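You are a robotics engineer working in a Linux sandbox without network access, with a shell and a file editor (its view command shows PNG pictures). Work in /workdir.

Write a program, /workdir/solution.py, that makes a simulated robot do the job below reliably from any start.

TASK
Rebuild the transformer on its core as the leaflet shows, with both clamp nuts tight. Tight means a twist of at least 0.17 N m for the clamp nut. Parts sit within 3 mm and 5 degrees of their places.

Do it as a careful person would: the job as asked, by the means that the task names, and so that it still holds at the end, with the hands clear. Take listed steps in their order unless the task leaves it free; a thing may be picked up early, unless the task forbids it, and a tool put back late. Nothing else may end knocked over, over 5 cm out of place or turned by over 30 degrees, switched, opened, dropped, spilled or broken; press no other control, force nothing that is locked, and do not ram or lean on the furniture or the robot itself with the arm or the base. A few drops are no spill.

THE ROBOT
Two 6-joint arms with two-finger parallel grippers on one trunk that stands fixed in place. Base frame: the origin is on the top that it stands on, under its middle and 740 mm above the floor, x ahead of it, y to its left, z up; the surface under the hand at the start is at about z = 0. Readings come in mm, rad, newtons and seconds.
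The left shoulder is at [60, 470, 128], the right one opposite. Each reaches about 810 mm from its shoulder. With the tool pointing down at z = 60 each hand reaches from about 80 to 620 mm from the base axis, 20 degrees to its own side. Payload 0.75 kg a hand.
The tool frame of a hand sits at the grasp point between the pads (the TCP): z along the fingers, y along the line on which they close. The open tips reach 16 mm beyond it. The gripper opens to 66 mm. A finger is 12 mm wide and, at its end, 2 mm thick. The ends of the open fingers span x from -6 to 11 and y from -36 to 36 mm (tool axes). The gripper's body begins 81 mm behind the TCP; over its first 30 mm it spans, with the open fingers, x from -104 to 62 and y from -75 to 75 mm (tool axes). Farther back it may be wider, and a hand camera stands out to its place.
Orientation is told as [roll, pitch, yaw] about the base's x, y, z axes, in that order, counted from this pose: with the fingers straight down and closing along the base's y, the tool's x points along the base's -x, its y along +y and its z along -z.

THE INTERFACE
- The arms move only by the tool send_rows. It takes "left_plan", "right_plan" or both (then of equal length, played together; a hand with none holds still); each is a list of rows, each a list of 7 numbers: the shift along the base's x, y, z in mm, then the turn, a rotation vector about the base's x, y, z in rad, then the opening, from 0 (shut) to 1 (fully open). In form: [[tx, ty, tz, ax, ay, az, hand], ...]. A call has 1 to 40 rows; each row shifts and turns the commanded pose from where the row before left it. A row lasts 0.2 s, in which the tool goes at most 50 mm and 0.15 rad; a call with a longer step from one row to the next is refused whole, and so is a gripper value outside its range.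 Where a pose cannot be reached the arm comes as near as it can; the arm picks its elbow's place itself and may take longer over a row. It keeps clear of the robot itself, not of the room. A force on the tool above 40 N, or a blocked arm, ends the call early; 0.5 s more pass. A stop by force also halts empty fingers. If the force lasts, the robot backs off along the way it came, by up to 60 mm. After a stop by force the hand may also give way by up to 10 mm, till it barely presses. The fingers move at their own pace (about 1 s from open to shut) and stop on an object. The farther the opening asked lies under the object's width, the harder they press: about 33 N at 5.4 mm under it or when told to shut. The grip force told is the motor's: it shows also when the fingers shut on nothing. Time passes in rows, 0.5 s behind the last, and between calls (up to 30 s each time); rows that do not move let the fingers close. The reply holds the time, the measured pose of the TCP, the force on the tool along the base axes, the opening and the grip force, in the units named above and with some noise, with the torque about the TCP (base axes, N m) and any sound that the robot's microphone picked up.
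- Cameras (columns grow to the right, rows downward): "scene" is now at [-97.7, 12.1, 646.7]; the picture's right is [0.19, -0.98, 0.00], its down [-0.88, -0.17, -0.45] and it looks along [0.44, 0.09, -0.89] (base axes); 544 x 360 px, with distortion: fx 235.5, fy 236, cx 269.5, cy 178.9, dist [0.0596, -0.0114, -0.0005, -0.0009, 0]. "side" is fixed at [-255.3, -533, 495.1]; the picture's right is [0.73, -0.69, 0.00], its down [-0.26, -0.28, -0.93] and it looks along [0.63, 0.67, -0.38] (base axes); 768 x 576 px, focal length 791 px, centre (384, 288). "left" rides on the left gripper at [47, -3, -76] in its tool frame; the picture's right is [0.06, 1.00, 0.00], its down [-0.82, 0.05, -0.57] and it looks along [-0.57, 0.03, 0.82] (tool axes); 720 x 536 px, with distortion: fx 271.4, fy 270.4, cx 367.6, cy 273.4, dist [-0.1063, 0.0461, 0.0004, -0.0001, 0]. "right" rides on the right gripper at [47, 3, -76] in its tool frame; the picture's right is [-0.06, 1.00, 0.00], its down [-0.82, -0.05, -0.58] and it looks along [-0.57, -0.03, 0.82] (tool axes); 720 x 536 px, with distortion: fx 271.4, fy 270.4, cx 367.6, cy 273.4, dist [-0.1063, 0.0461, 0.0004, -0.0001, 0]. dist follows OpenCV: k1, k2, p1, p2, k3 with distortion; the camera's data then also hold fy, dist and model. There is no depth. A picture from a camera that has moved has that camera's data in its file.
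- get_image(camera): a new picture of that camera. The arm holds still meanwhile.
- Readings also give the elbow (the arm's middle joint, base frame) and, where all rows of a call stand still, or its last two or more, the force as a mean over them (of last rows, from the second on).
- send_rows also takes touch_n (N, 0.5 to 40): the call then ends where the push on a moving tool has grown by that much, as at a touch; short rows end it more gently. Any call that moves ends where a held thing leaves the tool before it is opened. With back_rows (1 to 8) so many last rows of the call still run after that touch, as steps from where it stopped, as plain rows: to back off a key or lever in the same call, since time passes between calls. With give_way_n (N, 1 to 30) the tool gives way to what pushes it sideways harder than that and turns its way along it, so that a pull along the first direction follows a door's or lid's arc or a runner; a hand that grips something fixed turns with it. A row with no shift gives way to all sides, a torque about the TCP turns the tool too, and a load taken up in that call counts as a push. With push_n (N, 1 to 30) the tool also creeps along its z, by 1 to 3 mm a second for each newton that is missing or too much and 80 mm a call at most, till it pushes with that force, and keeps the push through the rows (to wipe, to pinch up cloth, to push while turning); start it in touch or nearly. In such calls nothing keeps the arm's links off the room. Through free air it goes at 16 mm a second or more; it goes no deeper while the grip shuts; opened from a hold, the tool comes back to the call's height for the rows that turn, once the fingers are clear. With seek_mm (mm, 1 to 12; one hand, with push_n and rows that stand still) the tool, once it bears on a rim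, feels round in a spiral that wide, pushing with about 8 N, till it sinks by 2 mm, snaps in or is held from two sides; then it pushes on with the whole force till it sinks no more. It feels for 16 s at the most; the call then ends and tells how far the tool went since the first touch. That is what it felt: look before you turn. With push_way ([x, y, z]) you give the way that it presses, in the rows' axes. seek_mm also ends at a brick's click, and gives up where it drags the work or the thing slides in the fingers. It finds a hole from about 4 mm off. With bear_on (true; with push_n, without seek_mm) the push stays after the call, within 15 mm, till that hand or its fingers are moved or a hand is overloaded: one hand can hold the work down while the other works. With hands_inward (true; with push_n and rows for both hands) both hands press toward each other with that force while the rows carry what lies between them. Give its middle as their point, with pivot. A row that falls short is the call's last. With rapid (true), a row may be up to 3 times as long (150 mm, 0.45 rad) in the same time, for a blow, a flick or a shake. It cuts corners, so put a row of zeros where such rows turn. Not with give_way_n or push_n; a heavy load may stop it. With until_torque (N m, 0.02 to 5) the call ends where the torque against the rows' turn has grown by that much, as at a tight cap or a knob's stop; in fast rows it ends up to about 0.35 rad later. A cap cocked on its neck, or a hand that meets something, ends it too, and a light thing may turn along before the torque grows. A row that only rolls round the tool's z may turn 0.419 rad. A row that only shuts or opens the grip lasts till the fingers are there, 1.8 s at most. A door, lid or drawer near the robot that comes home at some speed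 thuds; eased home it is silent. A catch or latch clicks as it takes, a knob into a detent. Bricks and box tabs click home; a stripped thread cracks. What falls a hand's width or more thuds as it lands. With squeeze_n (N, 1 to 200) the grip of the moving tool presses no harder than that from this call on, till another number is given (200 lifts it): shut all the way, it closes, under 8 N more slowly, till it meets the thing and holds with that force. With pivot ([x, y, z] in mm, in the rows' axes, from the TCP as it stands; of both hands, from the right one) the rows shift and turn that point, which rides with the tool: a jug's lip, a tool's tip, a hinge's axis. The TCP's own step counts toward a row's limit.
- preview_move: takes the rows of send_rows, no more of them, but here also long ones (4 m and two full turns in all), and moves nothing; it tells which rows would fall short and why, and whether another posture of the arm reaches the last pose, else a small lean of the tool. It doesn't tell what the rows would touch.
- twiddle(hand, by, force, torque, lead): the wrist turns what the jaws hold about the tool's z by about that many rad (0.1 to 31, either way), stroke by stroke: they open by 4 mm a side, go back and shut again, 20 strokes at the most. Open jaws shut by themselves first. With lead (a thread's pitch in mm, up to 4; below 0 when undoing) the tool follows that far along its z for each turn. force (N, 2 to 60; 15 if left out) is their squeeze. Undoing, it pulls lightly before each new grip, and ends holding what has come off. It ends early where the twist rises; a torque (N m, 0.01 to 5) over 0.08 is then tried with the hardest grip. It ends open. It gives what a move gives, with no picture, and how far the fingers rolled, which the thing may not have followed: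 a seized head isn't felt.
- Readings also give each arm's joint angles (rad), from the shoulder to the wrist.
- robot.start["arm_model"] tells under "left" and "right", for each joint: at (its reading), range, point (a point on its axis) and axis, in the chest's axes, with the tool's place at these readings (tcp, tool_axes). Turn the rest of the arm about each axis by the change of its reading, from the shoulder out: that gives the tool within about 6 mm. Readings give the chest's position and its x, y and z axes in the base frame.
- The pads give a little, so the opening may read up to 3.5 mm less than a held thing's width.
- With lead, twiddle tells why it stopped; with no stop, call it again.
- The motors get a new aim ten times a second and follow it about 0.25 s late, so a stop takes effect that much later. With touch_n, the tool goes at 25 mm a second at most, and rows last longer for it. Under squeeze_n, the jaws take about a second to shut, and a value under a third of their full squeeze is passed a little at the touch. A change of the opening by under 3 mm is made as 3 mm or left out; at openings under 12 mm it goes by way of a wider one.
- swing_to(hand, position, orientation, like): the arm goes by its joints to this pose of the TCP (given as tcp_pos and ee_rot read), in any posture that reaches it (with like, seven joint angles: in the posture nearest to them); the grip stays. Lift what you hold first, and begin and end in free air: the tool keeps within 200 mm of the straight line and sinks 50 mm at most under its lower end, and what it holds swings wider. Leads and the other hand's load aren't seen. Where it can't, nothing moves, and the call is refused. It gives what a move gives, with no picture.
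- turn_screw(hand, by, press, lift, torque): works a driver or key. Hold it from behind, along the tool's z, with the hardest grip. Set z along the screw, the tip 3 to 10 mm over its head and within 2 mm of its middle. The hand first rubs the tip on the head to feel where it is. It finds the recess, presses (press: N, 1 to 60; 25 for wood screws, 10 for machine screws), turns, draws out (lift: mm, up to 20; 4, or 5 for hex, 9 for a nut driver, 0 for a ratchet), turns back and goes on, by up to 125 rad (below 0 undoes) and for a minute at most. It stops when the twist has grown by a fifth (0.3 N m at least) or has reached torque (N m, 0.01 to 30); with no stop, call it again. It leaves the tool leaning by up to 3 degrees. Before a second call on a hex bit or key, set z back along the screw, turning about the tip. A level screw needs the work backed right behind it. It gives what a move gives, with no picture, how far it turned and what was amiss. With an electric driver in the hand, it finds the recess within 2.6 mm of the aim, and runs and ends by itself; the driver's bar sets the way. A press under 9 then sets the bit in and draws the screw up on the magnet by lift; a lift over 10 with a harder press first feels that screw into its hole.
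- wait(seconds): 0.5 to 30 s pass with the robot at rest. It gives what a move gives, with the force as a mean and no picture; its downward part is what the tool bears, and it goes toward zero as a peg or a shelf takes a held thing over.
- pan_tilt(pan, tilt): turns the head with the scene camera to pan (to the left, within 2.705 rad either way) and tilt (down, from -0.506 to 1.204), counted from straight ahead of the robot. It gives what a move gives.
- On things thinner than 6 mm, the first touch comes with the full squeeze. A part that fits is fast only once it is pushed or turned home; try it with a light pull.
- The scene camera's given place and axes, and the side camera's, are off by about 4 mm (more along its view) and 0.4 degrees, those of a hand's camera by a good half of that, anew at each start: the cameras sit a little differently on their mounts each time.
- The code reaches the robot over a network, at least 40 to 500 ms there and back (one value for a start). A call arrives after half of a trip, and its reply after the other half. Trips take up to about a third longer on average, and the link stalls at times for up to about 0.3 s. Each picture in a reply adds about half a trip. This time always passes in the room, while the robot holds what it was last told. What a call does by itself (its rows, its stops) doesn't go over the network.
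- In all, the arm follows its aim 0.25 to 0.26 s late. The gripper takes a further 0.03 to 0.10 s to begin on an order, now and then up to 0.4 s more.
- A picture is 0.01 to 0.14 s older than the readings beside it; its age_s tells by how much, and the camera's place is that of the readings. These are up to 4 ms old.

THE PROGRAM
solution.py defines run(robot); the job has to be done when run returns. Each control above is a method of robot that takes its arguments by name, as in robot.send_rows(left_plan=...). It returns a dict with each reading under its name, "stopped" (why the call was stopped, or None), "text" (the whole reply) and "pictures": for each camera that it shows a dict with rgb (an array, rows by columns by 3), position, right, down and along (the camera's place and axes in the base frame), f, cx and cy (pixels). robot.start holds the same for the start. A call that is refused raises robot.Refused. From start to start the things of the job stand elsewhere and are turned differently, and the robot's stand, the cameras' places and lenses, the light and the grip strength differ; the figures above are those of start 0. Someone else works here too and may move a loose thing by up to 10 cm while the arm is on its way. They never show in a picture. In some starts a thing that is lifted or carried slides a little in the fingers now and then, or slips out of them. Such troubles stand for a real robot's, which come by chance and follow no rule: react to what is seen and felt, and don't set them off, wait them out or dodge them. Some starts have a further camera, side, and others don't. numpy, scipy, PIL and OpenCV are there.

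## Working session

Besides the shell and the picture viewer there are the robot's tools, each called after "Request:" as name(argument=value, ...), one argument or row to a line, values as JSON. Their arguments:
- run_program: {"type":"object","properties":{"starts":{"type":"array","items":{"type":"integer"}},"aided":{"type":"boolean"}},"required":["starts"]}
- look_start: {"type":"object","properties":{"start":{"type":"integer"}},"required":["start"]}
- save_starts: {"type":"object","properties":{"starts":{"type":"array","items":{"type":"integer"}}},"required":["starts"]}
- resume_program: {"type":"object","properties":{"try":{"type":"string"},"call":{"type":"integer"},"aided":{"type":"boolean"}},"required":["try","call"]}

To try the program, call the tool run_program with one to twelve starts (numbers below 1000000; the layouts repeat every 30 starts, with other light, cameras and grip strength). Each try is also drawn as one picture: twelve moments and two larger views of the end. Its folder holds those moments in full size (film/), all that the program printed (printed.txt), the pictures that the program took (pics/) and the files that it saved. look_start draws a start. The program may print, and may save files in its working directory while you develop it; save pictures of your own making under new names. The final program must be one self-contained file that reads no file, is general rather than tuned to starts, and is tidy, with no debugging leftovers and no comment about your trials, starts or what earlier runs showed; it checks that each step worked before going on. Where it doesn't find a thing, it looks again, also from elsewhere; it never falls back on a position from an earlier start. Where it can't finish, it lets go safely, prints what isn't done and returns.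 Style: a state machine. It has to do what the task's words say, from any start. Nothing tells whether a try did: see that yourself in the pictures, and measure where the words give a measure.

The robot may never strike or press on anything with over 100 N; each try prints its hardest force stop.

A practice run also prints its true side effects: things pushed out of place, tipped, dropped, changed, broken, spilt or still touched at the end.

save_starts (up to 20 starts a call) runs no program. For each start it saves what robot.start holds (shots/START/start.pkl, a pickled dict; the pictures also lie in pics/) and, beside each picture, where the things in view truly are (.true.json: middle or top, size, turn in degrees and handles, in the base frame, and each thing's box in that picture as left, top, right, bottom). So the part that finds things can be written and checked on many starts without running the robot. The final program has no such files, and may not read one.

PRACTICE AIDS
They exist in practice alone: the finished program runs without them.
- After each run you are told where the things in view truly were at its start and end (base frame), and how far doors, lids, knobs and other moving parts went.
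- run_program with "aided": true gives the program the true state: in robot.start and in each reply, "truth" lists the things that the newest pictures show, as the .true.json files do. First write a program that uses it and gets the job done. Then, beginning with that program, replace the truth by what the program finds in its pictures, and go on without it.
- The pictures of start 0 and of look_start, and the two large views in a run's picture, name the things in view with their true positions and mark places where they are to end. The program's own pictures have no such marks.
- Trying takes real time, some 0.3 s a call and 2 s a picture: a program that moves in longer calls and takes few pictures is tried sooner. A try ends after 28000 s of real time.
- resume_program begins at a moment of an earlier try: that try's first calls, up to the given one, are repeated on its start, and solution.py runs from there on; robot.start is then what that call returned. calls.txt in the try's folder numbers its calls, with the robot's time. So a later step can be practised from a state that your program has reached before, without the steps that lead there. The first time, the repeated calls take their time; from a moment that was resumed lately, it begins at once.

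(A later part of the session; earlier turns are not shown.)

```bash
cd /workdir && wc -l src/*.py && cat src/h_job.py
```

```text
  103 src/a_geometry.py
  225 src/b_shapes.py
  214 src/c_fit.py
  120 src/c_zfind.py
   63 src/d_chain.py
  278 src/e_arm.py
  173 src/f_world.py
  206 src/g_plan.py
  533 src/h_job.py
 1915 total
# ---------------------------------------------------------------- the job

class State(Enum):
    SURVEY = auto()
    SEARCH = auto()
    PLAN = auto()
    CALIBRATE = auto()
    IDENTIFY = auto()
    TAKE = auto()
    SLIDE = auto()
    SET_DOWN = auto()
    CARRY = auto()
    ALIGN = auto()
    INSERT = auto()
    RUN_NUT = auto()
    TIGHTEN = auto()
    CHECK = auto()
    RECOVER = auto()
    FINISH = auto()
    END = auto()


TAKEN_ERRORS = (1.5, 0.8, 2, 1, 2.5, 1)     # of a part's place in the fingers: before it has been seen there,
KEPT_ERRORS = (0.4, 0.4, 2, 0.5, 1.5, 0.5)  # since then,
SLID_ERRORS = (4, 0.8, 5, 1, 7, 1)          # and if it has slid
SEATED_ERRORS = (1.5, 1.5, 1.2, 1, 1, 1.5)
ON_STUD_ERRORS = (0.5, 0.5, 3, 0, 0, 0)
SEARCH_PLACES = [(420, 100), (420, -100), (450, 280), (450, -280), (200, 130), (200, -130), (600, 100), (600, -100),
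                 (280, 400), (280, -400)]
ENTRY_OFFSETS = [(0, 0), (0, 0), (1, 0), (-1, 0), (0, 1), (0, -1), (0, 0)]
MOST_TROUBLES = 25
ROLL_LIMIT, STROKE, PITCH = 2.8, 0.25, 1.0
TIGHT_TWIST, FIRM_TWIST, AMPLE_TWIST = 0.17, 0.185, 0.24
WRIST_FRICTION = 0.015


def top_of(thing):
    return LEG_TOP if thing.kind == "core" else thing.shape.height


class Job:
    """The state machine: each state is a method that gives the next state."""

    def __init__(self, robot):
        self.world = World(robot)
        self.planner = Planner(self.world)
        self.state = State.SURVEY
        self.trip = None
        self.core_seen = None               # the core's pose as the working arm last had it
        self.nut_height = None
        self.troubles = 0
        self.misses = 0                     # times that the part in hand has not gone on
        self.searched = 0                   # places looked at for what is missing

    def run(self):
        while self.state is not State.END:
            self.advance()
        self.report()

    def advance(self):
        try:
            self.state = getattr(self, self.state.name.lower())()
        except Trouble as trouble:
            print(f"{self.state.name}: {trouble}")
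            self.troubles += 1
            self.state = State.RECOVER if self.troubles < MOST_TROUBLES + 5 else State.END

    def open_seats(self):
        return [seat for seat in SEATS if all(part.seat != seat for part in self.world.parts)]

    def nuts_on(self):
        return [part for part in self.world.parts if part.kind == "nut" and part.seat]

    # ------------------------------------------------------------ ways through the air

    def travel(self, arm, goal):
        """Up, across and down to a pose, by the lowest way that keeps clear of everything."""
        load = self.world.load(arm)
        cloud, hand = self.world.obstacles([load]), hand_shape(round(max(arm.opening, 66 * arm.grip)))

        def gap(T):
            if not load:
                return hand.clearance(T, cloud)
            held = T @ load.riding
            return min(hand.clearance(T, cloud), load.shape.clearance(held, cloud), load.shape.lowest(held))

        here, routes = arm.tool, []
        levels = ((65, 0), (110, 0), (165, 0), (205, 0), (205, 0.25), (240, 0.25))
        for z, inward in levels[2 if self.world.missing() else 0:]:
            up, over = (arm.within_reach(at_height(T, max(z, T[2, 3]))) for T in (here, goal))
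            drawn = [shifted(T, inward * (arm.chain.shoulder - T[:3, 3]) * (1, 1, 0)) for T in (up, over)]
            corners = [up, *drawn, over] if inward else [up, over]
            routes.append((-min(gap(T) for a, b in zip(corners, corners[1:]) for T in arm.line(a, b, 20)), corners))
            if routes[-1][0] < -20:
                break
        corners = cheapest(routes)[1]
        corners = [T for T, end in zip(corners, [here, *[None] * (len(corners) - 2), goal])
                   if end is None or abs(T[2, 3] - end[2, 3]) > 3]
        arm.move(*corners, goal)

    def make_room(self, arm):
        """Park all arms but this one."""
        for other in self.world.arms:
            goal = tool_pose((330, 0.96 * other.chain.shoulder[1], 230), 0)
            if other is not arm and norm(other.tool[:3, 3] - goal[:3, 3]) > 40:
                self.travel(other, goal)

    def look_from(self, arm, point, back, z, turn=0.0):
        """Take the hand, turned away from the line to its shoulder, to where it sees a point from so far back."""
        centre = arm.chain.shoulder[:2]
        yaw = math.atan2(*(point[:2] - centre)[::-1]) + turn
        way = point[:2] - back * np.array([math.cos(yaw), math.sin(yaw)]) - centre
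        arm.grip = 1.0
        self.make_room(arm)
        goal = tool_pose((*centre + unit(way) * np.clip(norm(way), 220, 525), z), yaw)
        cloud = self.world.obstacles()
        while hand_shape(66).clearance(arm.within_reach(goal), cloud) < 15 and goal[2, 3] < 240:
            goal = shifted(goal, 15 * UP)
        self.travel(arm, goal)
        return arm.view()

    def nearest_arm(self, point):
        return min(self.world.arms, key=lambda arm: norm(point[:2] - arm.chain.shoulder[:2]))

    # ------------------------------------------------------------ finding and planning

    def survey(self):
        self.make_room(None)
        self.world.survey_from_head()
        return State.PLAN

    def search(self):
        """Look for what is missing with a hand's camera: where it was last, on the core, then all over the table."""
        world = self.world
        places = [world.missing()[0].pose[:2, 3], world.core.pose[:2, 3], *np.array(SEARCH_PLACES)]
        if self.searched >= len(places):
            return State.FINISH
        place = places[self.searched]
        arm = self.nearest_arm(place)
        view = self.look_from(arm, place, 70, 200)
        if self.searched == 1 and world.core.found:
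            self.search_seat(arm, view)
        world.survey_from_hand(arm, view)
        self.searched += 1
        return State.PLAN

    def search_seat(self, arm, view):
        """A missing part may have dropped into the seat that it was meant for."""
        seat = self.open_seats()[0]
        part = next((thing for thing in self.world.missing() if thing.kind == seat.kind), None)
        if part:
            self.locate(arm, self.world.core, view=view)
            errors = (3, 3, (seat.entry - seat.z) / 4 + 2, 4, 4, 0 if part.kind == "nut" else 5)
            T, part.lie = self.core_seen @ flat_pose(seat.x, 0, 0, seat.z), part.kind
            seen = self.world.sight_near(arm, view, part, T, freedoms(T, errors), 0.5)
            if seen is not None:
                part.carrier, part.riding = self.world.core, inverse(self.core_seen) @ seen
                part.found, part.fallen = True, False
                self.judge(part, seat)

    def plan(self):
        world, planner, seats = self.world, self.planner, self.open_seats()
        missing = [thing.kind for thing in world.missing()]
        slack = [nut for nut in self.nuts_on() if (self.is_high(nut) if seats else nut.twist is None)]
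        self.misses, self.searched = 0, self.searched if missing else 0
        if self.trip and world.load(self.trip.arm):
            arm, part, grasp = self.trip[1:4]
            self.trip = planner.relay(part, arm, takes=[(0, arm, grasp)]) or self.trip._replace(seat=None, target=None)
            return State.FINISH if self.trip.target is None or self.troubles > MOST_TROUBLES else State.SET_DOWN
        if self.troubles >= MOST_TROUBLES or not (seats or slack):
            return State.FINISH
        if missing and (self.searched < 6 or "core" in missing or seats[0].kind in missing):
            return State.SEARCH
        if not all(arm.calibrated for arm in world.arms):
            return State.CALIBRATE
        if any(part.found and part.fallen for part in world.parts):
            return State.IDENTIFY
        misplaced = planner.misfit(world.core, [world.core.pose])[0] > MOST_MISFIT
        self.trip = planner.slide_trip(world.core) if misplaced else None
        self.trip = self.trip or (planner.nut_trip(slack[0]) if slack else planner.next_trip(seats[0]))
        return State.TAKE if self.trip else State.FINISH

    def calibrate(self):
        """Look at a large thing with the wrist turned this way and that, to learn an arm's errors."""
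        world = self.world
        arm = [arm for arm in world.arms if not arm.calibrated][-1]
        marks = [thing for thing in world.loose() if thing.found and thing.kind not in ("shunt", "nut")]
        marks.sort(key=lambda t: max(norm((t.pose[:3, 3] - arm.chain.shoulder)[:2]), 500) - 170 * (t is world.core))
        good = 0
        for back, z, turn in ((50, 180, 0), (30, 165, 1.5), (30, 165, -1.5), (130, 165, 0)):
            view = self.look_from(arm, marks[0].pose[:3, 3], back, z, turn)
            near = [mark for mark in marks if norm(mark.pose[:2, 3] - arm.tool[:2, 3]) < 200][:2]
            good += any([world.sight(arm, view, mark) is not None for mark in near])
        if good < 3:
            marks[0].lose()
            raise Trouble(f"the {marks[0].kind} isn't where it was")
        arm.calibrated = True
        return State.PLAN

    def identify(self):
        """See from three sides which way up a part has fallen."""
        part = next(part for part in self.world.parts if part.found and part.fallen)
        arm, place, guesses = self.nearest_arm(part.pose[:3, 3]), part.pose[:3, 3], None
        for back, turn in ((0, 0), (35, 1.4), (35, -1.4)):
            guesses = self.world.weigh_lies(arm, self.look_from(arm, place, back, 75, turn), part, guesses)
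            place = guesses[0][2][:3, 3]
        merit, lie, T = guesses[0]
        if merit < 3 * GOOD_FIT[part.kind]:
            part.lose(fallen=True)
            raise Trouble(f"the {part.kind} can't be made out")
        part.lay((*T[:2, 3], yaw_of(T)), (1.5, 1.5, 0.04), arm.index, arm.camera_twists)
        part.lie, part.fallen, part.inspected = lie, False, True
        return State.PLAN

    # ------------------------------------------------------------ taking and bringing nearer

    def locate(self, arm, thing, errors=SEATED_ERRORS, view=None):
        """A close look at a thing that rests on the table or on the core."""
        world, view = self.world, view or arm.view()
        if thing is world.core:
            seen = self.core_seen = world.sight_core(arm, view)
        elif thing.carrier:
            expected = self.locate(arm, world.core, view=view) @ thing.riding
            seen = world.sight_near(arm, view, thing, expected, freedoms(expected, errors))
            if seen is not None:
                thing.riding = inverse(self.core_seen) @ seen
        else:
            seen = world.sight(arm, view, thing)
        if seen is None:
            thing.lose()
            raise Trouble(f"the {thing.kind} isn't where it was")
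        return seen

    def pinch(self, arm, thing, goal, point, tolerance):
        """Bring the open fingers to their goal round a thing, and shut them."""
        arm.nudge(goal, point, tolerance, 1.1)
        if norm(apply(goal, point) - apply(arm.tool, point)) > 4 or not arm.close(self.trip.grasp.width):
            if not thing.carrier:
                thing.lose(fallen=True)
            raise Trouble(f"the fingers don't get hold of the {thing.kind}")

    def take(self):
        _, arm, thing, grasp, _, seat, sliding = self.trip
        self.make_room(arm)
        planned = thing.pose
        above = top_of(thing) - apply(grasp.pose, (0, 0, TIP))[2]
        over = lambda T, z: shifted(T @ grasp.pose, z * UP)
        arm.grip = grasp.opening / 66
        self.travel(arm, over(planned, above + 50))
        first = self.locate(arm, thing)
        change = difference(first, planned)
        was_inspected, thing.inspected = thing.inspected, True
        if not was_inspected and (norm(change[:2]) > 6 or abs(change[5]) > 0.2):
            return State.PLAN
        arm.move(over(first, above + 10))
        seen = self.locate(arm, thing)
        if norm(difference(seen, first)[:2]) > 3.5:
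            thing.stir(10)
            raise Trouble(f"the {thing.kind} has moved")
        for _ in range(3):
            arm.move(over(seen, above + 4))
            if norm(apply(arm.tool, PAD)[:2] - apply(over(seen, 0), PAD)[:2]) < 2:
                break
        arm.move(over(seen, 3))
        thing.stir()
        self.pinch(arm, thing, over(seen, 0), PAD, 0.6 if seat else 1.2)
        thing.doubts = 0
        if sliding:
            return State.SLIDE
        thing.carrier, thing.riding, thing.inspected = arm, inverse(grasp.pose), False
        if thing.seat:
            return State.RUN_NUT
        return State.CARRY if seat else State.SET_DOWN

    def leave(self, arm, thing, T):
        """Let go of a thing that stands on the table at about this pose. A tipped one falls over."""
        arm.relax()
        thing.lay((*T[:2, 3], yaw_of(T)), (2.5, 2.5, 0.05), arm.index[:6], arm.camera_twists[:6])
        thing.inspected = True
        if T[2, 2] < 0.9:
            arm.open(self.trip.grasp.width + 7)
            arm.move(arm.tool @ pose((0, 0, -30)), pace=8)
            thing.lose(fallen=True)
        else:
            arm.open(self.trip.grasp.opening)
        arm.move(shifted(arm.tool, (top_of(thing) + 15) * UP))

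    def slide(self):
        """Drag a thing that is too heavy to be lifted where it stands."""
        arm, thing, grasp, target = self.trip[1:5]
        goal = at_height(target @ grasp.pose, arm.tool[2, 3])
        thing.found = False
        for _ in range(10):
            error = difference(goal, arm.tool)
            if norm(error[:2]) < 5 and abs(error[5]) < 0.07:
                break
            arm.move(goal, pace=8)
        self.leave(arm, thing, arm.tool @ inverse(grasp.pose))
        self.locate(arm, thing)
        return State.PLAN

    def set_down(self):
        arm, part, target = self.trip.arm, self.trip.thing, self.trip.target
        over = lambda z: shifted(target, z * UP) @ inverse(part.riding)
        height = lambda: part.shape.lowest(part.pose)
        self.travel(arm, over(30))
        self.look_in_hand(arm, arm.view())
        arm.move(over(12))
        arm.move(over(2))
        arm.sink(lambda: height() + 1.5)
        if height() > 6:
            self.look_in_hand(arm, arm.view())
        if height() > 6:
            raise Trouble(f"the {part.kind} doesn't get down to the table")
        self.leave(arm, part, part.pose)
        return State.PLAN if part.found else State.SURVEY

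    # ------------------------------------------------------------ fitting

    def look_in_hand(self, arm, view):
        """See how the part sits in the fingers. It has slid only if that fits clearly better, and never upward."""
        part = self.world.load(arm)
        fit, slid = (self.world.fit_near(arm, view, part, part.pose, freedoms(arm.tool @ pose(PAD), errors))
                     for errors in (KEPT_ERRORS if part.inspected else TAKEN_ERRORS, SLID_ERRORS))
        if slid.score > max(fit.score + 0.1, 0.55) and slid.pose[2, 3] < part.pose[2, 3] + 1:
            fit = slid
        if fit.score > 0.45:
            part.riding, part.inspected = inverse(arm.tool) @ fit.pose, True

    def look_at_work(self, arm):
        """The core and the part in the hand, from one picture."""
        view = arm.view()
        self.locate(arm, self.world.core, view=view)
        self.look_in_hand(arm, view)

    def on_core(self, part):
        return inverse(self.core_seen) @ part.pose

    def over_seat(self, z):
        """The tool's pose that holds the part in line with its seat, with its underside at this height."""
        return self.core_seen @ at_height(self.trip.target, z) @ inverse(self.trip.thing.riding)

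    def carry(self):
        _, arm, part, grasp, _, seat, _ = self.trip
        fitting = self.planner.fitting(arm, inverse(part.riding), grasp.opening, seat, self.world.obstacles([part]))
        if not fitting:
            raise Trouble(f"the {part.kind} can't be brought over its seat")
        self.trip = self.trip._replace(target=fitting[1])
        self.core_seen = self.world.core.pose
        self.travel(arm, self.over_seat(max(seat.entry + 26, STUD_TOP + 14)))
        self.look_at_work(arm)
        arm.move(self.over_seat(seat.entry + 14))
        return State.ALIGN

    def centre(self, tolerance, offset=(0, 0)):
        """Bring the part in line with its seat, at whatever height it is."""
        arm, part = self.trip.arm, self.trip.thing
        goal = shifted(self.over_seat(self.on_core(part)[2, 3]), self.core_seen[:3, :2] @ offset)
        arm.nudge(goal, part.riding[:3, 3], tolerance, math.inf, 8)

    def align(self):
        arm, part, seat = self.trip.arm, self.trip.thing, self.trip.seat
        self.look_at_work(arm)
        arm.move(self.over_seat(seat.entry + 7))
        arm.nudge(self.over_seat(seat.entry + 4), part.riding[:3, 3], 0.6)
        self.look_at_work(arm)
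        return State.INSERT

    def insert(self):
        arm, part, seat = self.trip.arm, self.trip.thing, self.trip.seat
        height = lambda: self.on_core(part)[2, 3]
        self.world.core.stir()
        arm.sink(lambda: height() - max(seat.entry - 3.5, seat.z + 0.3),
                 lambda: height() > seat.entry + 0.8 and self.centre(0.4, ENTRY_OFFSETS[self.misses]))
        if part.kind == "nut":
            self.look_at_work(arm)
            if self.judge(part, seat):
                return State.RUN_NUT
        if part.kind == "nut" or height() > max(seat.entry - 2.5, seat.z + 2):
            self.misses += 1
            if self.misses == len(ENTRY_OFFSETS):
                raise Trouble(f"the {part.kind} doesn't go on")
            print(f"the {part.kind} rests on the rim")
            arm.relax()
            arm.move(shifted(arm.tool, (seat.entry + 9 - height()) * UP))
            return State.ALIGN
        for _ in range(10):
            if height() < seat.z + 2:
                break
            arm.move(self.over_seat(max(height() - 10, seat.z)))
        arm.sink(lambda: height() - seat.z - 0.3)
        if height() > seat.z + 3:
            self.look_at_work(arm)
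        if height() > seat.z + 3:
            raise Trouble(f"the {part.kind} sticks {height() - seat.z:.0f} mm over its seat")
        arm.relax()
        if part.kind in ("shunt", "yoke"):
            self.centre(0.6)
        return self.let_go(self.trip.target)

    def let_go(self, riding):
        arm, part, grasp = self.trip[1:4]
        part.carrier, part.riding = self.world.core, riding
        self.world.core.stir()
        arm.open(grasp.opening)
        arm.move(at_height(arm.tool, riding[2, 3] + TIP + 45))
        return State.CHECK

    def judge(self, part, seat):
        """Count a part as seated if it lies well within what is allowed; a nut has only to be on its stud."""
        T = part.riding if part.carrier is self.world.core else self.on_core(part)
        offset, height, turn = norm(T[:2, 3] - (seat.x, 0)), T[2, 3] - seat.z, wrap(yaw_of(T), math.pi)
        if part.kind == "nut":
            seated = offset < 1.5 and T[2, 3] < STUD_TOP - 1.2
        else:
            seated = offset < 2.1 and abs(height) < 2.4 and math.hypot(turn, lean_of(T)) < rad(4)
        part.seat = seat if seated else None
        if seated and part.carrier is self.world.core:
            part.riding = flat_pose(*T[:2, 3], yaw_of(T), T[2, 3] if part.kind == "nut" else seat.z)
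        return seated

    def check(self):
        """See that the part lies in its seat; one that doesn't will be taken up again."""
        arm, part, seat = self.trip.arm, self.trip.thing, self.trip.seat
        self.locate(arm, part, ON_STUD_ERRORS if part.seat else SEATED_ERRORS)
        if not self.judge(part, seat):
            raise Trouble(f"the {part.kind} doesn't lie in its seat")
        return State.PLAN

    # ------------------------------------------------------------ the nuts

    def is_high(self, nut):
        return nut.riding[2, 3] > nut.seat.z + 1.5

    def on_stud(self):
        return pose((self.trip.seat.x, 0, self.nut_height))

    def regrip(self, arm, nut, roll_back=True):
        """Let go of the nut, roll the wrist back above it and take it again by its middle."""
        around = lambda T, z=0: shifted(arm.tool, T[:3, 3] + (3.3 + z) * UP - apply(arm.tool, GRIP_POINT))
        arm.relax()
        nut.carrier, nut.riding = self.world.core, self.on_stud()
        self.world.core.stir(0.5)
        arm.open(44)
        if roll_back:
            arm.move(around(self.core_seen @ nut.riding, 15))
            arm.roll(-ROLL_LIMIT - arm.rolled)
        seen = self.locate(arm, nut, ON_STUD_ERRORS)
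        self.nut_height += 0.7 * (nut.riding[2, 3] - self.nut_height)
        if roll_back:
            arm.move(around(seen, 2))
        self.pinch(arm, nut, around(seen), GRIP_POINT, 0.5)
        nut.carrier, nut.riding = arm, inverse(arm.tool) @ seen

    def run_nut(self):
        """Turn the nut down stroke by stroke. The first one stops just short of the bar, which it would tilt."""
        arm, nut, seat = self.trip.arm, self.trip.thing, self.trip.seat
        alone = bool(self.open_seats())
        self.nut_height = self.on_core(nut)[2, 3]
        for _ in range(16):
            left = (self.nut_height - seat.z - 0.2) * 2 * math.pi / PITCH
            room, start = ROLL_LIMIT - arm.rolled, arm.rolled
            stopped = min(room, left) > 0.1 and arm.roll(min(room, left), until_torque=0.1)
            self.nut_height -= (arm.rolled - start) * PITCH / (2 * math.pi)
            if left < room or stopped and self.nut_height < seat.z + 1.5:
                arm.relax()
                return self.let_go(self.on_stud()) if alone else State.TIGHTEN
            self.regrip(arm, nut)
        raise Trouble("the nut doesn't run down")

    def tighten(self):
        """Many short strokes: on a tight nut the pads begin to slip, and the hand then wanders off its middle."""
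        arm, nut, seat = self.trip.arm, self.trip.thing, self.trip.seat
        twists = []
        self.regrip(arm, nut)
        for _ in range(80):
            arm.roll(STROKE, pace=0.13, rest=4)
            twists.append(arm.twist - WRIST_FRICTION)
            held, hard = sum(sorted(twists)[-3:]) / 3, sum(twist > 0.1 for twist in twists)
            if held > AMPLE_TWIST or hard >= (16 if held > FIRM_TWIST else 40):
                break
            wandered = apply(inverse(arm.tool), (self.core_seen @ self.on_stud())[:3, 3])[0] - GRIP_POINT[0]
            spent = arm.rolled > ROLL_LIMIT - STROKE
            if spent or abs(wandered) > 1.8:
                self.regrip(arm, nut, spent)
        if hard < 3:
            raise Trouble("the nut doesn't get tight")
        nut.twist = held
        arm.relax()
        return self.let_go(self.on_stud())

    # ------------------------------------------------------------ troubles and the end

    def recover(self):
        """Take the hands straight up. A part that is still held goes along, but for a nut on its stud."""
        for arm in self.world.arms:
            part = self.world.load(arm)
            if part and part.seat:
                part.carrier, part.riding = self.world.core, self.on_stud()
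            elif part and not arm.width:
                part.lose(fallen=True)
            if arm.tool[2, 3] < 170:
                arm.relax()
                if not self.world.load(arm):
                    arm.open(min(66, max(arm.opening + 6, self.trip.grasp.opening if self.trip else 0)))
                arm.move(at_height(arm.tool, 190))
        self.world.core.stir()
        return State.SURVEY

    def finish(self):
        """Lower whatever is still held till it rests, let go, and take the hands clear."""
        for arm in self.world.arms:
            part = self.world.load(arm)
            if part:
                with suppress(Trouble):
                    arm.sink(lambda: part.shape.lowest(part.pose) + 1.5)
                self.leave(arm, part, part.pose)
        self.make_room(None)
        return State.END

    def report(self):
        undone = [f"the {seat.kind} isn't fitted" for seat in self.open_seats()]
        for nut in self.nuts_on():
            if nut.twist is None:
                undone.append("a nut isn't tightened")
            elif nut.twist < TIGHT_TWIST:
                undone.append(f"a nut was felt to hold only {nut.twist:.2f} N m")
        twists = " and ".join(f"{nut.twist or 0:.2f}" for nut in self.nuts_on())
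        print("Not done: " + "; ".join(undone) if undone else f"Done; the nuts hold {twists} N m.")


def run(robot):
    Job(robot).run()
```

```bash
cd /workdir && cat src/e_arm.py && cat tools/hook.py && cat tools/nutexp.py && cat solution.py
```

```text
class Trouble(Exception):
    """A step didn't work."""


class Belief:
    """A Kalman filter over the arms' calibration errors and the places of the things on the table."""

    def __init__(self):
        self.mean, self.covariance = np.zeros(0), np.zeros((0, 0))

    def add(self, values, sigmas):
        index = np.arange(len(values)) + len(self.mean)
        self.mean = np.pad(self.mean, (0, len(values)))
        self.covariance = np.pad(self.covariance, (0, len(values)))
        self.reset(index, values, sigmas)
        return index

    def reset(self, index, values, sigmas):
        self.mean[index] = values
        self.covariance[index] = self.covariance[:, index] = 0
        self.covariance[index, index] = np.square(sigmas)

    def derive(self, index, values, sigmas, source, slopes):
        """Start variables afresh whose errors also follow, by these slopes, those of the source variables."""
        self.reset(index, values, sigmas)
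        shared = slopes @ self.covariance[source]
        self.covariance[index] += shared
        self.covariance[:, index] += shared.T
        self.covariance[np.ix_(index, index)] += shared[:, source] @ slopes.T

    def loosen(self, index, sigmas):
        self.covariance[index, index] += np.square(sigmas)

    def spread(self, index, twists, noise):
        """Six twists that span what the given variables and the noise leave open."""
        S = twists.T @ self.covariance[np.ix_(index, index)] @ twists + noise.T @ noise
        return np.linalg.cholesky(S).T

    def update(self, index, twists, free, fit):
        """Take in a Fit that was made along the twists of spread."""
        gain = self.covariance[:, index] @ twists @ np.linalg.inv(free)
        change = gain @ fit.amounts
        self.mean += change
        self.covariance -= gain @ (np.eye(6) - np.linalg.inv(fit.information)) @ gain.T
        self.covariance += np.diag((0.03 * change) ** 2)


JOINT_ERRORS = np.array([25, 12, 20, 45, 35, 30]) / 1000
MOUNT_ERRORS = (2.2, 2.2, 3.0, 0.25, 0.25, 0.25)
PICTURE_NOISE = (0.4, 0.4, 0.4, 0.12, 0.12, 0.12)
READING_WEIGHTS = 1 / np.array([0.08] * 3 + [0.0006] * 9)
ROW_TURN = 0.13
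TRIM_LIMIT = np.array([20, 50, 60, 25, 45, 40]) / 1000
LEAST_STRETCH, EASY_STRETCH, FULL_STRETCH = 200, 555, 597       # from the shoulder to the wrist
EASY_MOMENT, MOST_MOMENT = 10.8, 11.4       # N m that the shoulder has to lift
MOST_OVERHANG = 95                          # a wall may stand close beside the robot
FINE_JOINTS = [0, 1, 4]                     # waist, shoulder and wrist pitch


class Arm:
    """One arm with its camera. Poses are true ones: the calibration errors are taken out."""

    def __init__(self, robot, side, belief):
        start = robot.start
        self.robot, self.side, self.belief = robot, side, belief
        self.chain = Chain(start["arm_model"][side], np.array(start["chest position"]))
        self.index = belief.add(np.zeros(12), [*JOINT_ERRORS, *np.ones(6)])
        self.way = np.zeros(6)              # the way each joint last turned, against its friction
        self.free_trim = np.zeros(6)        # the trim with nothing in the hand
        self.grip = 1.0
        self.width = None                   # of the thing that it holds
        self.calibrated = False
        self.read(start)
        self.aim = pose(self.chain.forward(self.q + self.lag(self.q))[:3, 3], DOWN)
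        self.given_mount = inverse(self.chain.forward(self.q)) @ View(start["pictures"][side]).camera

    def read(self, reply):
        """Blend the coarse joint angles with the finer reading of the tool's pose."""
        get = lambda name: np.array(reply[f"{self.side}_{name}"], float)
        q = np.delete(get("joint angles"), 2)
        told = pose(get("tcp_pos"), Rotation.from_euler("xyz", get("ee_rot")).as_matrix() @ DOWN)
        rows = np.vstack([self.chain.jacobian(q), np.eye(6)]) * READING_WEIGHTS[:, None]
        error = np.r_[difference(told, self.chain.forward(q)), np.zeros(6)] * READING_WEIGHTS
        self.q = q + np.linalg.lstsq(rows, error, rcond=None)[0]
        self.opening, self.reply = float(get("opening")), reply
        self.push, self.twist = get("force")[2], -get("wrist_torque") @ told[:3, 2]

    @property
    def offsets(self):
        return self.belief.mean[self.index[:6]]

    @property
    def tool(self):
        return self.chain.forward(self.q + self.offsets)

    @property
    def mount(self):
        return self.given_mount @ screw(self.belief.mean[self.index[6:]] @ freedoms(np.eye(4), MOUNT_ERRORS))

    @property
    def camera(self):
        return self.tool @ self.mount

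    def joints_for(self, T):
        return self.chain.solve(T) - self.offsets

    @property
    def camera_twists(self):
        """How each calibration error moves the camera."""
        return np.vstack([self.chain.twists(self.q + self.offsets), freedoms(self.camera, MOUNT_ERRORS)])

    def stretch(self, T):
        return norm(self.chain.wrist(T) - self.chain.shoulder)

    def overhang(self, T):
        """How far the back of the upper arm swings out sideways beyond the shoulder."""
        if norm((self.chain.wrist(T) - self.chain.shoulder)[:2]) > 330:
            return 0.0
        waist, shoulder = self.chain.solve(T)[:2]
        return (25 - 300 * math.sin(shoulder)) * math.sin(waist) + 20 * math.cos(waist)

    def strain(self, T, weight=0.0):
        """Zero for an easy pose, about one at the end of the arm's reach or strength, infinite beyond."""
        wrist, tool = self.chain.wrist(T) - self.chain.shoulder, T[:3, 3] - self.chain.shoulder
        stretch, moment = norm(wrist), (13.2 * norm(wrist[:2]) + (3.4 + weight) * norm(tool[:2])) / 1000
        if not LEAST_STRETCH < stretch < FULL_STRETCH or moment > MOST_MOMENT or self.overhang(T) > MOST_OVERHANG:
            return math.inf
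        q = self.joints_for(T)
        if (q < self.chain.range[:, 0] + 0.15).any() or (q > self.chain.range[:, 1] - 0.15).any() or q[4] < 0.4:
            return math.inf
        return ((max(0, stretch - EASY_STRETCH) / (FULL_STRETCH - EASY_STRETCH)) ** 2
                + (max(0, moment - EASY_MOMENT) / (MOST_MOMENT - EASY_MOMENT)) ** 2 + 0.01 * q[5] ** 2)

    def within_reach(self, T):
        """The pose, leaned about the TCP if the arm is too short for it or has no room behind it."""
        axis = unit(np.cross(T[:3, 3] - self.chain.shoulder, UP))
        while lean_of(T) < 1.2:
            outward = int(self.stretch(T) > FULL_STRETCH) - int(self.overhang(T) > MOST_OVERHANG)
            if not outward:
                break
            T = pose(T[:3, 3], rotation(0.01 * outward * axis) @ T[:3, :3])
        return T

    def view(self):
        view = View(self.robot.get_image(camera=self.side)["pictures"][self.side])
        view.camera = self.camera
        return view

    def lag(self, q):
        """How far each joint's aim has to lead it, against gravity and friction."""
        reach = norm((self.chain.wrist(self.chain.forward(q)) - self.chain.shoulder)[:2])
        sag = np.array([0, 3.3 - reach / 26, -3 - reach / 37, 0, 0, 0])
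        friction = np.array([1.5, reach / 40, 6, 1.5, 2.5, 1.5])
        return (sag + self.way * friction) / 1000

    @property
    def trim(self):
        """How much more the aim leads the joints now than lag expects."""
        return np.clip(self.chain.solve(self.aim) - self.q - self.lag(self.q), -TRIM_LIMIT, TRIM_LIMIT)

    def send(self, rows, **options):
        """Run rows. Gives True if the stop that the options ask for ended them."""
        for k in range(0, len(rows), 40):
            plan = [[*map(float, row), self.grip] for row in rows[k:k + 40]]
            self.read(self.robot.send_rows(**{f"{self.side}_plan": plan}, **options))
            stopped = self.reply["stopped"] or ""
            if stopped or "out of reach" in self.reply["text"]:
                self.way[:] = 0
                self.aim = self.chain.forward(self.q + self.lag(self.q))
            if self.width and ("left the tool" in stopped or self.opening < self.width - 4.5):
                self.width = None
                raise Trouble("the part slipped out of the fingers")
            if "grew" in stopped:
                return True
            if stopped:
                raise Trouble(f"the {self.side} hand met something")
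        return False

    def follow(self, path, **options):
        """Go through joint postures, taking up each joint's play where it turns back."""
        trim, rows = self.trim, []
        for last, q in zip([self.q, *path], path):
            self.way = np.where(abs(q - last) > 0.001, np.sign(q - last), self.way)
            aim = self.chain.forward(q + self.lag(q) + trim)
            step = difference(aim, self.aim)
            count = math.ceil(max(norm(step[:3]) / 49, norm(step[3:]) / 0.149, 1))
            rows += [step / count] * count
            self.aim = aim
        return self.send(rows + [np.zeros(6)], **options)

    def line(self, start, goal, pace):
        """Poses from one to another, swinging round the shoulder; the wrist rolls within its range."""
        ends, centre = [], self.chain.shoulder * (1, 1, 0)
        for T in (start, goal):
            lean = np.cross(-UP, T[:3, 2])
            lean = unit(lean) * math.acos(np.clip(-T[2, 2], -1, 1))
            yaw = yaw_of(rotation(-lean) @ T[:3, :3] @ DOWN)
            x, y, z = T[:3, 3] - centre
            bearing = math.atan2(*(self.chain.wrist(T) - centre)[1::-1])
            ends.append(np.r_[math.hypot(x, y), z, math.atan2(y, x), lean[:2], bearing + wrap(yaw - bearing)])
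        a, b = ends
        length = math.hypot(*(b - a)[:2], (b - a)[2] * max(a[0], b[0]))
        count = math.ceil(max(length / pace, norm(b[3:] - a[3:]) / ROW_TURN, 1))
        return [self.within_reach(tool_pose(centre + (r * math.cos(w), r * math.sin(w), z), yaw, lean))
                for r, z, w, *lean, yaw in np.linspace(a, b, count + 1)[1:]]

    def path(self, goals, pace=30):
        """Poses from here through the goals, with a halt at each corner."""
        poses = []
        for start, goal in zip([self.tool, *goals], goals):
            poses += poses[-1:] + self.line(start, goal, pace)
        return poses

    def move(self, *goals, pace=30, **options):
        return self.follow([self.joints_for(T) for T in self.path(goals, pace)], **options)

    def relax(self):
        """Stop pressing on anything."""
        self.way[:] = 0
        aim = self.chain.forward(self.q + self.lag(self.q) + self.free_trim)
        step, self.aim = difference(aim, self.aim), aim
        count = math.ceil(max(norm(step[:3]) / 20, norm(step[3:]) / 0.1, 1))
        self.send([step / count] * count + [np.zeros(6)])

    @property
    def rolled(self):
        """The angle of the wrist's last joint, counted about the tool's z."""
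        return self.q[5] * np.sign(self.chain.axes[5] @ self.chain.tool[:3, 2])

    def roll(self, angle, pace=0.4, rest=2, **options):
        count = max(1, math.ceil(abs(angle) / pace))
        step = np.r_[0, 0, 0, self.aim[:3, 2] * angle / count]
        self.aim = stepped(self.aim, step * count)
        return self.send([step] * count + [np.zeros(6)] * rest, **options)

    def nudge(self, goal, point, tolerance, height_tolerance=1.2, tries=14):
        """Bring a point in the tool's frame to its goal, with one joint for each direction."""
        for attempt in range(tries):
            here = apply(self.tool, point)
            twists = self.chain.twists(self.q + self.offsets)[FINE_JOINTS]
            J = (twists[:, :3] + np.cross(twists[:, 3:], here)).T
            turns = np.linalg.solve(J, apply(goal, point) - here)
            across, down, outward = turns * norm(J, axis=0)
            slack = tolerance * (1 + attempt / tries)
            wanted = np.array([abs(across) > slack, abs(down) > height_tolerance, abs(outward) > slack])
            if not wanted.any():
                return True
            q = self.q.copy()
            q[FINE_JOINTS] += turns * wanted * (0.8, 0.6, 0.8)
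            self.follow([q])
        return False

    def dip(self, depth):
        """Lower the tool by the shoulder alone, which leaves it in line; gives how far it sank."""
        before = self.tool[2, 3]
        step = np.eye(6)[1] * depth / norm((self.tool[:3, 3] - self.chain.shoulder)[:2])
        self.follow([self.q + step * share for share in (0.5, 1)])
        return before - self.tool[2, 3]

    def sink(self, remaining, steer=lambda: None):
        """Lower the hand in small steps till nothing remains or it rests on something."""
        backlog = 0.0
        while remaining() > 0 and backlog < (4 if self.push > 5 else 8):
            steer()
            backlog = max(0.0, backlog + 2.2 - 1.15 * self.dip(2.2))

    def open(self, width):
        self.grip, self.width = width / 66, None
        self.send([np.zeros(6)] * 2)

    def close(self, width):
        """Shut the fingers; gives True if they hold a thing of this width."""
        self.grip, self.free_trim = 0.0, self.trim
        self.send([np.zeros(6)] * 2)
        self.width = width if -3.5 < self.opening - width < 2 else None
        return self.width is not None


"""Development wrapper: logs, overlays and checkpoints round the job."""
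import lib,time
from lib import *
np.set_printoptions(suppress=True,linewidth=200,precision=2)
import builtins
DEV=[]
def print(*a,**k):
    if not DEV:DEV.append(open('dev.txt','w'))
    builtins.print(*a,file=DEV[0],flush=True)
def both(*a,**k):
    print('!!',*a);builtins.print('c%d'%G['robot'].n,*a)
lib.print=both
K=np.array([1,1,1,57.3,57.3,57.3])
G=dict(n=0,robot=None,job=None,t0=time.time())
NAME={id(s):k for k,s in SHAPES.items()}
_search=lib.search
def search(view,shape,T,free,others=(),attached=(),**k):
    f=_search(view,shape,T,free,others,attached,**k);G['n']+=1
    name=NAME.get(id(shape)) or [k for k,s in SHAPES.items() if s.edges.shape==shape.edges.shape and s.solids[0][1]==shape.solids[0][1]+0] or 'fingers'
    if not isinstance(name,str):name=name[0]
    cv2.imwrite('v%03d_%s.jpg'%(G['n'],name.replace(' ','')),draw(view,[f]))
    pickle.dump((G['n'],G['robot'].n,name,view.camera,T,free,[(NAME.get(id(s),s),P) for s,P in others],[(NAME.get(id(s),s),P) for s,P in attached],f.pose,f.score),G['fits']);G['fits'].flush()
    print('    v%03d c%d %s s%.2f n%d chi%.0f'%(G['n'],G['robot'].n,name,f.score,f.count,f.amounts@f.amounts),(difference(f.pose,T)*K).round(1))
    return f
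lib.search=search
def wrapm(cls,name,after):
    fn=getattr(cls,name)
    def w(self,*a,**k):
        n=G['robot'].n;r=fn(self,*a,**k);after(self,r,G['robot'].n-n,*a,**k);return r
    setattr(cls,name,w)
F=lambda a:np.round(a.reply[a.side+'_force']).astype(int)
wrapm(Arm,'move',lambda a,r,n,*g,**k:print('    move',g[-1][:3,3].round().astype(int),'err',(difference(g[-1],a.tool)*K).round(1),'F',F(a),[e for e in extra(a.reply) if 'so far' not in e] or ''))
wrapm(Arm,'nudge',lambda a,r,n,g,p,*x,**k:print('    nudge',r,n,'calls',(apply(g,p)-apply(a.tool,p)).round(2),(difference(g,a.tool)*K)[3:].round(1)))
def tr(a):
    t=a.reply.get('truth') or []
    return ' '.join('%s %d/%d/%d'%(x['name'][-3:],x['centre'][2],x['yaw'],x['tilt']) for x in t if x['name'][-3:] in('nut','ore','bar') and x['centre'][2]>20)
wrapm(Job,'regrip',lambda j,r,n,a,nut,*x:print('    nut on core',j.on_core(nut)[:3,3].round(2)))
def off(a):
    j=G['job'];p=j.world.load(a)
    return (difference(j.on_core(p),j.trip.target)*K).round(1) if p and j.trip.seat and j.trip.target is not None else a.tool[:3,3].round(1)
wrapm(Arm,'dip',lambda a,r,n,d:print('    dip %.1f'%r,off(a),'F',F(a)))
wrapm(Arm,'roll',lambda a,r,n,*x,**k:print('    roll',np.round(x,2),'STOP' if r else '','at %.2f'%a.rolled,a.tool[:3,3].round(1),'F',F(a),'tw %.2f lead %.3f'%(a.twist,abs(a.chain.solve(a.aim)[5]-a.q[5])),tr(a),'op',a.opening,[e for e in extra(a.reply) if 'so far' not in e and 'stopped in' not in e] or ''))
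wrapm(Arm,'close',lambda a,r,n,w:print('    closed',r,a.opening,a.reply[a.side+'_finger_force']))
wrapm(Job,'look_at_work',lambda j,r,n,a:print('    part vs seat',off(a)))
wrapm(Job,'judge',lambda j,r,n,p,s:print('    judge',p.kind,r,(difference(p.riding if p.carrier is j.world.core else j.on_core(p),flat_pose(s.x,0,0,s.z))*K)[:3].round(1)))
wrapm(World,'weigh_lies',lambda w,r,n,*a:print('    lies',[(round(m,2),l,T[:3,3].round(1).tolist(),round(np.degrees(yaw_of(T)))) for m,l,T in r]))
def quick(job):
    def run_nut(self):
        _, arm, nut, _, _, seat, _ = self.trip
        self.nut_height = self.on_core(nut)[2, 3]
        arm.roll(ROLL_LIMIT-arm.rolled,until_torque=0.1);self.regrip(arm,nut);arm.roll(2.8,until_torque=0.1);nut.twist=0.2;arm.relax()
        return self.let_go(self.on_stud())
    Job.run_nut=run_nut;Job.is_high=lambda s,n:False;lib.MOST_TROUBLES=6
def attach(job,robot):
    job.world.robot=robot
    for a in job.world.arms:a.robot=robot
def drive(robot,resume=None,until=None,patch=None):
    robot=G['robot']=Log(robot);G['fits']=open('fits.pkl','wb')
    if resume:
        job,robot.n=pickle.load(open('/workdir/runs/%s.pkl'%resume,'rb'));attach(job,robot)
        for t in (job.world.leaflet,job.world.core,*job.world.parts):t.__dict__.pop('shape',0);t.__dict__.setdefault('lie',t.kind);t.__dict__.setdefault('fallen',False)
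        for a in job.world.arms:a.read(robot.start);a.__dict__.setdefault('free_trim',np.zeros(6))
    else: job=Job(robot)
    G['job']=job
    if patch:patch(job)
    while job.state is not State.END and not (until and until(job)):
        t=job.trip
        if job.state.name not in('PLAN',):
            attach(job,None)
            st=job.world.stand;pickle.dump((job,robot.n),open('ck%d_%s.pkl'%(robot.n,job.state.name),'wb'));attach(job,robot)
        print('==',job.state.name,'call',robot.n,'%.0fs'%(time.time()-G['t0']),'t=%.0f'%max(a.reply['t'] for a in job.world.arms),(t.arm.side,t.thing.lie,'slide'*t.sliding,t.thing.pose[:2,3].round(),'lean %.0f'%np.degrees(lean_of(t.grasp.pose)),'seat' if t.seat else t.target[:2,3].round(),'%.1f'%t.cost) if job.state.name=='TAKE' else '')
        job.advance()
    job.report();builtins.print('real %.0f s'%(time.time()-G['t0']))
    return job
from hook import *
import hook
def nyaw(j):
    arm=j.trip.arm;S=j.core_seen@pose((j.trip.seat.x,0,104));T=arm.reply['truth']
    ny=[t['yaw'] for t in T if 'nut' in t['name'] and norm(np.array(t['centre'])-S[:3,3])<25];c=[t['yaw'] for t in T if 'core' in t['name']]
    return (ny[0]-c[0]+720)%360 if ny and c else -1
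def wander(j):
    return apply(inverse(j.trip.arm.tool),(j.core_seen@j.on_stud())[:3,3])[0]-GRIP_POINT[0]
def strokes(j,name,n,rows,**opt):
    """rows: list of roll angles of one call."""
    arm,nut=j.trip.arm,j.trip.thing;out=[];total=sum(rows)
    for _ in range(n):
        if arm.rolled>ROLL_LIMIT-total or abs(wander(j))>1.8:
            j.regrip(arm,nut,arm.rolled>ROLL_LIMIT-total);out.append('|')
        R=[np.r_[0,0,0,arm.aim[:3,2]*a] for a in rows];arm.aim=stepped(arm.aim,sum(R));r0=arm.rolled
        st=arm.send(R,**opt);out.append('%d:%.2f%s(%.1f)'%(nyaw(j),arm.twist,'S%.2f'%(arm.rolled-r0) if st else '',wander(j)))
    builtins.print(name,' '.join(out),flush=True)
def show(j,tag):
    a=j.trip.arm;S=apply(inverse(a.tool),apply(j.core_seen@j.on_stud(),(0,0,14)))-GRIP_POINT
    builtins.print(tag,'nut',nyaw(j),'at %.2f tw %.2f'%(a.rolled,a.twist),'F',F(a),'nut in tool',S.round(1),'tilt',np.degrees(a.tool[2,:2]).round(1),'op',a.opening,'t',a.reply['t'],[e for e in extra(a.reply) if 'so far' not in e],flush=True)
def raw(a,rows,**opt):
    a.read(a.robot.send_rows(**{a.side+'_plan':[[*map(float,r),a.grip] for r in rows]},**opt))
def onto(j,at=-1.5,width=17):
    arm,nut=j.trip.arm,j.trip.thing
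    def around(T,z):
        G=tool_pose((0,0,0),yaw_of(arm.tool@pose(axes=DOWN)));return shifted(G,T[:3,3]+z*UP-apply(G,GRIP_POINT))
    arm.relax();nut.carrier,nut.riding=j.world.core,j.on_stud();arm.open(44)
    arm.move(around(j.core_seen@nut.riding,24));arm.roll(at-arm.rolled)
    seen=j.locate(arm,nut,ON_STUD_ERRORS);arm.open(width)
    arm.move(around(seen,17));arm.nudge(around(seen,16),GRIP_POINT,0.4,1);arm.free_trim=arm.trim;show(j,'over')
import sys; sys.path.insert(0,'/workdir/tools')
from nutexp import *
def tighten(j):
    arm,nut=j.trip.arm,j.trip.thing
    j.regrip(arm,nut)
    strokes(j,'slow',12,[0.125,0.125,0,0,0,0])
    onto(j)
    Z=np.zeros(6)
    raw(arm,[Z]*10,push_n=10,bear_on=True);show(j,'push10')
    raw(arm,[Z]*10,push_n=28,bear_on=True);show(j,'push28')
    for k in range(8):
        raw(arm,[np.r_[0,0,0,arm.aim[:3,2]*0.1]]*2+[Z]*3,push_n=28,bear_on=True);show(j,'roll')
        if norm(apply(inverse(arm.tool),apply(j.core_seen@j.on_stud(),(0,0,14)))-GRIP_POINT)>4:break
    raw(arm,[np.r_[0,0,15,0,0,0]]*3+[Z]);show(j,'up')
    return State.END
Job.tighten=tighten
def run(robot):
    drive(robot,resume='033_start21/ck594_TIGHTEN')
```

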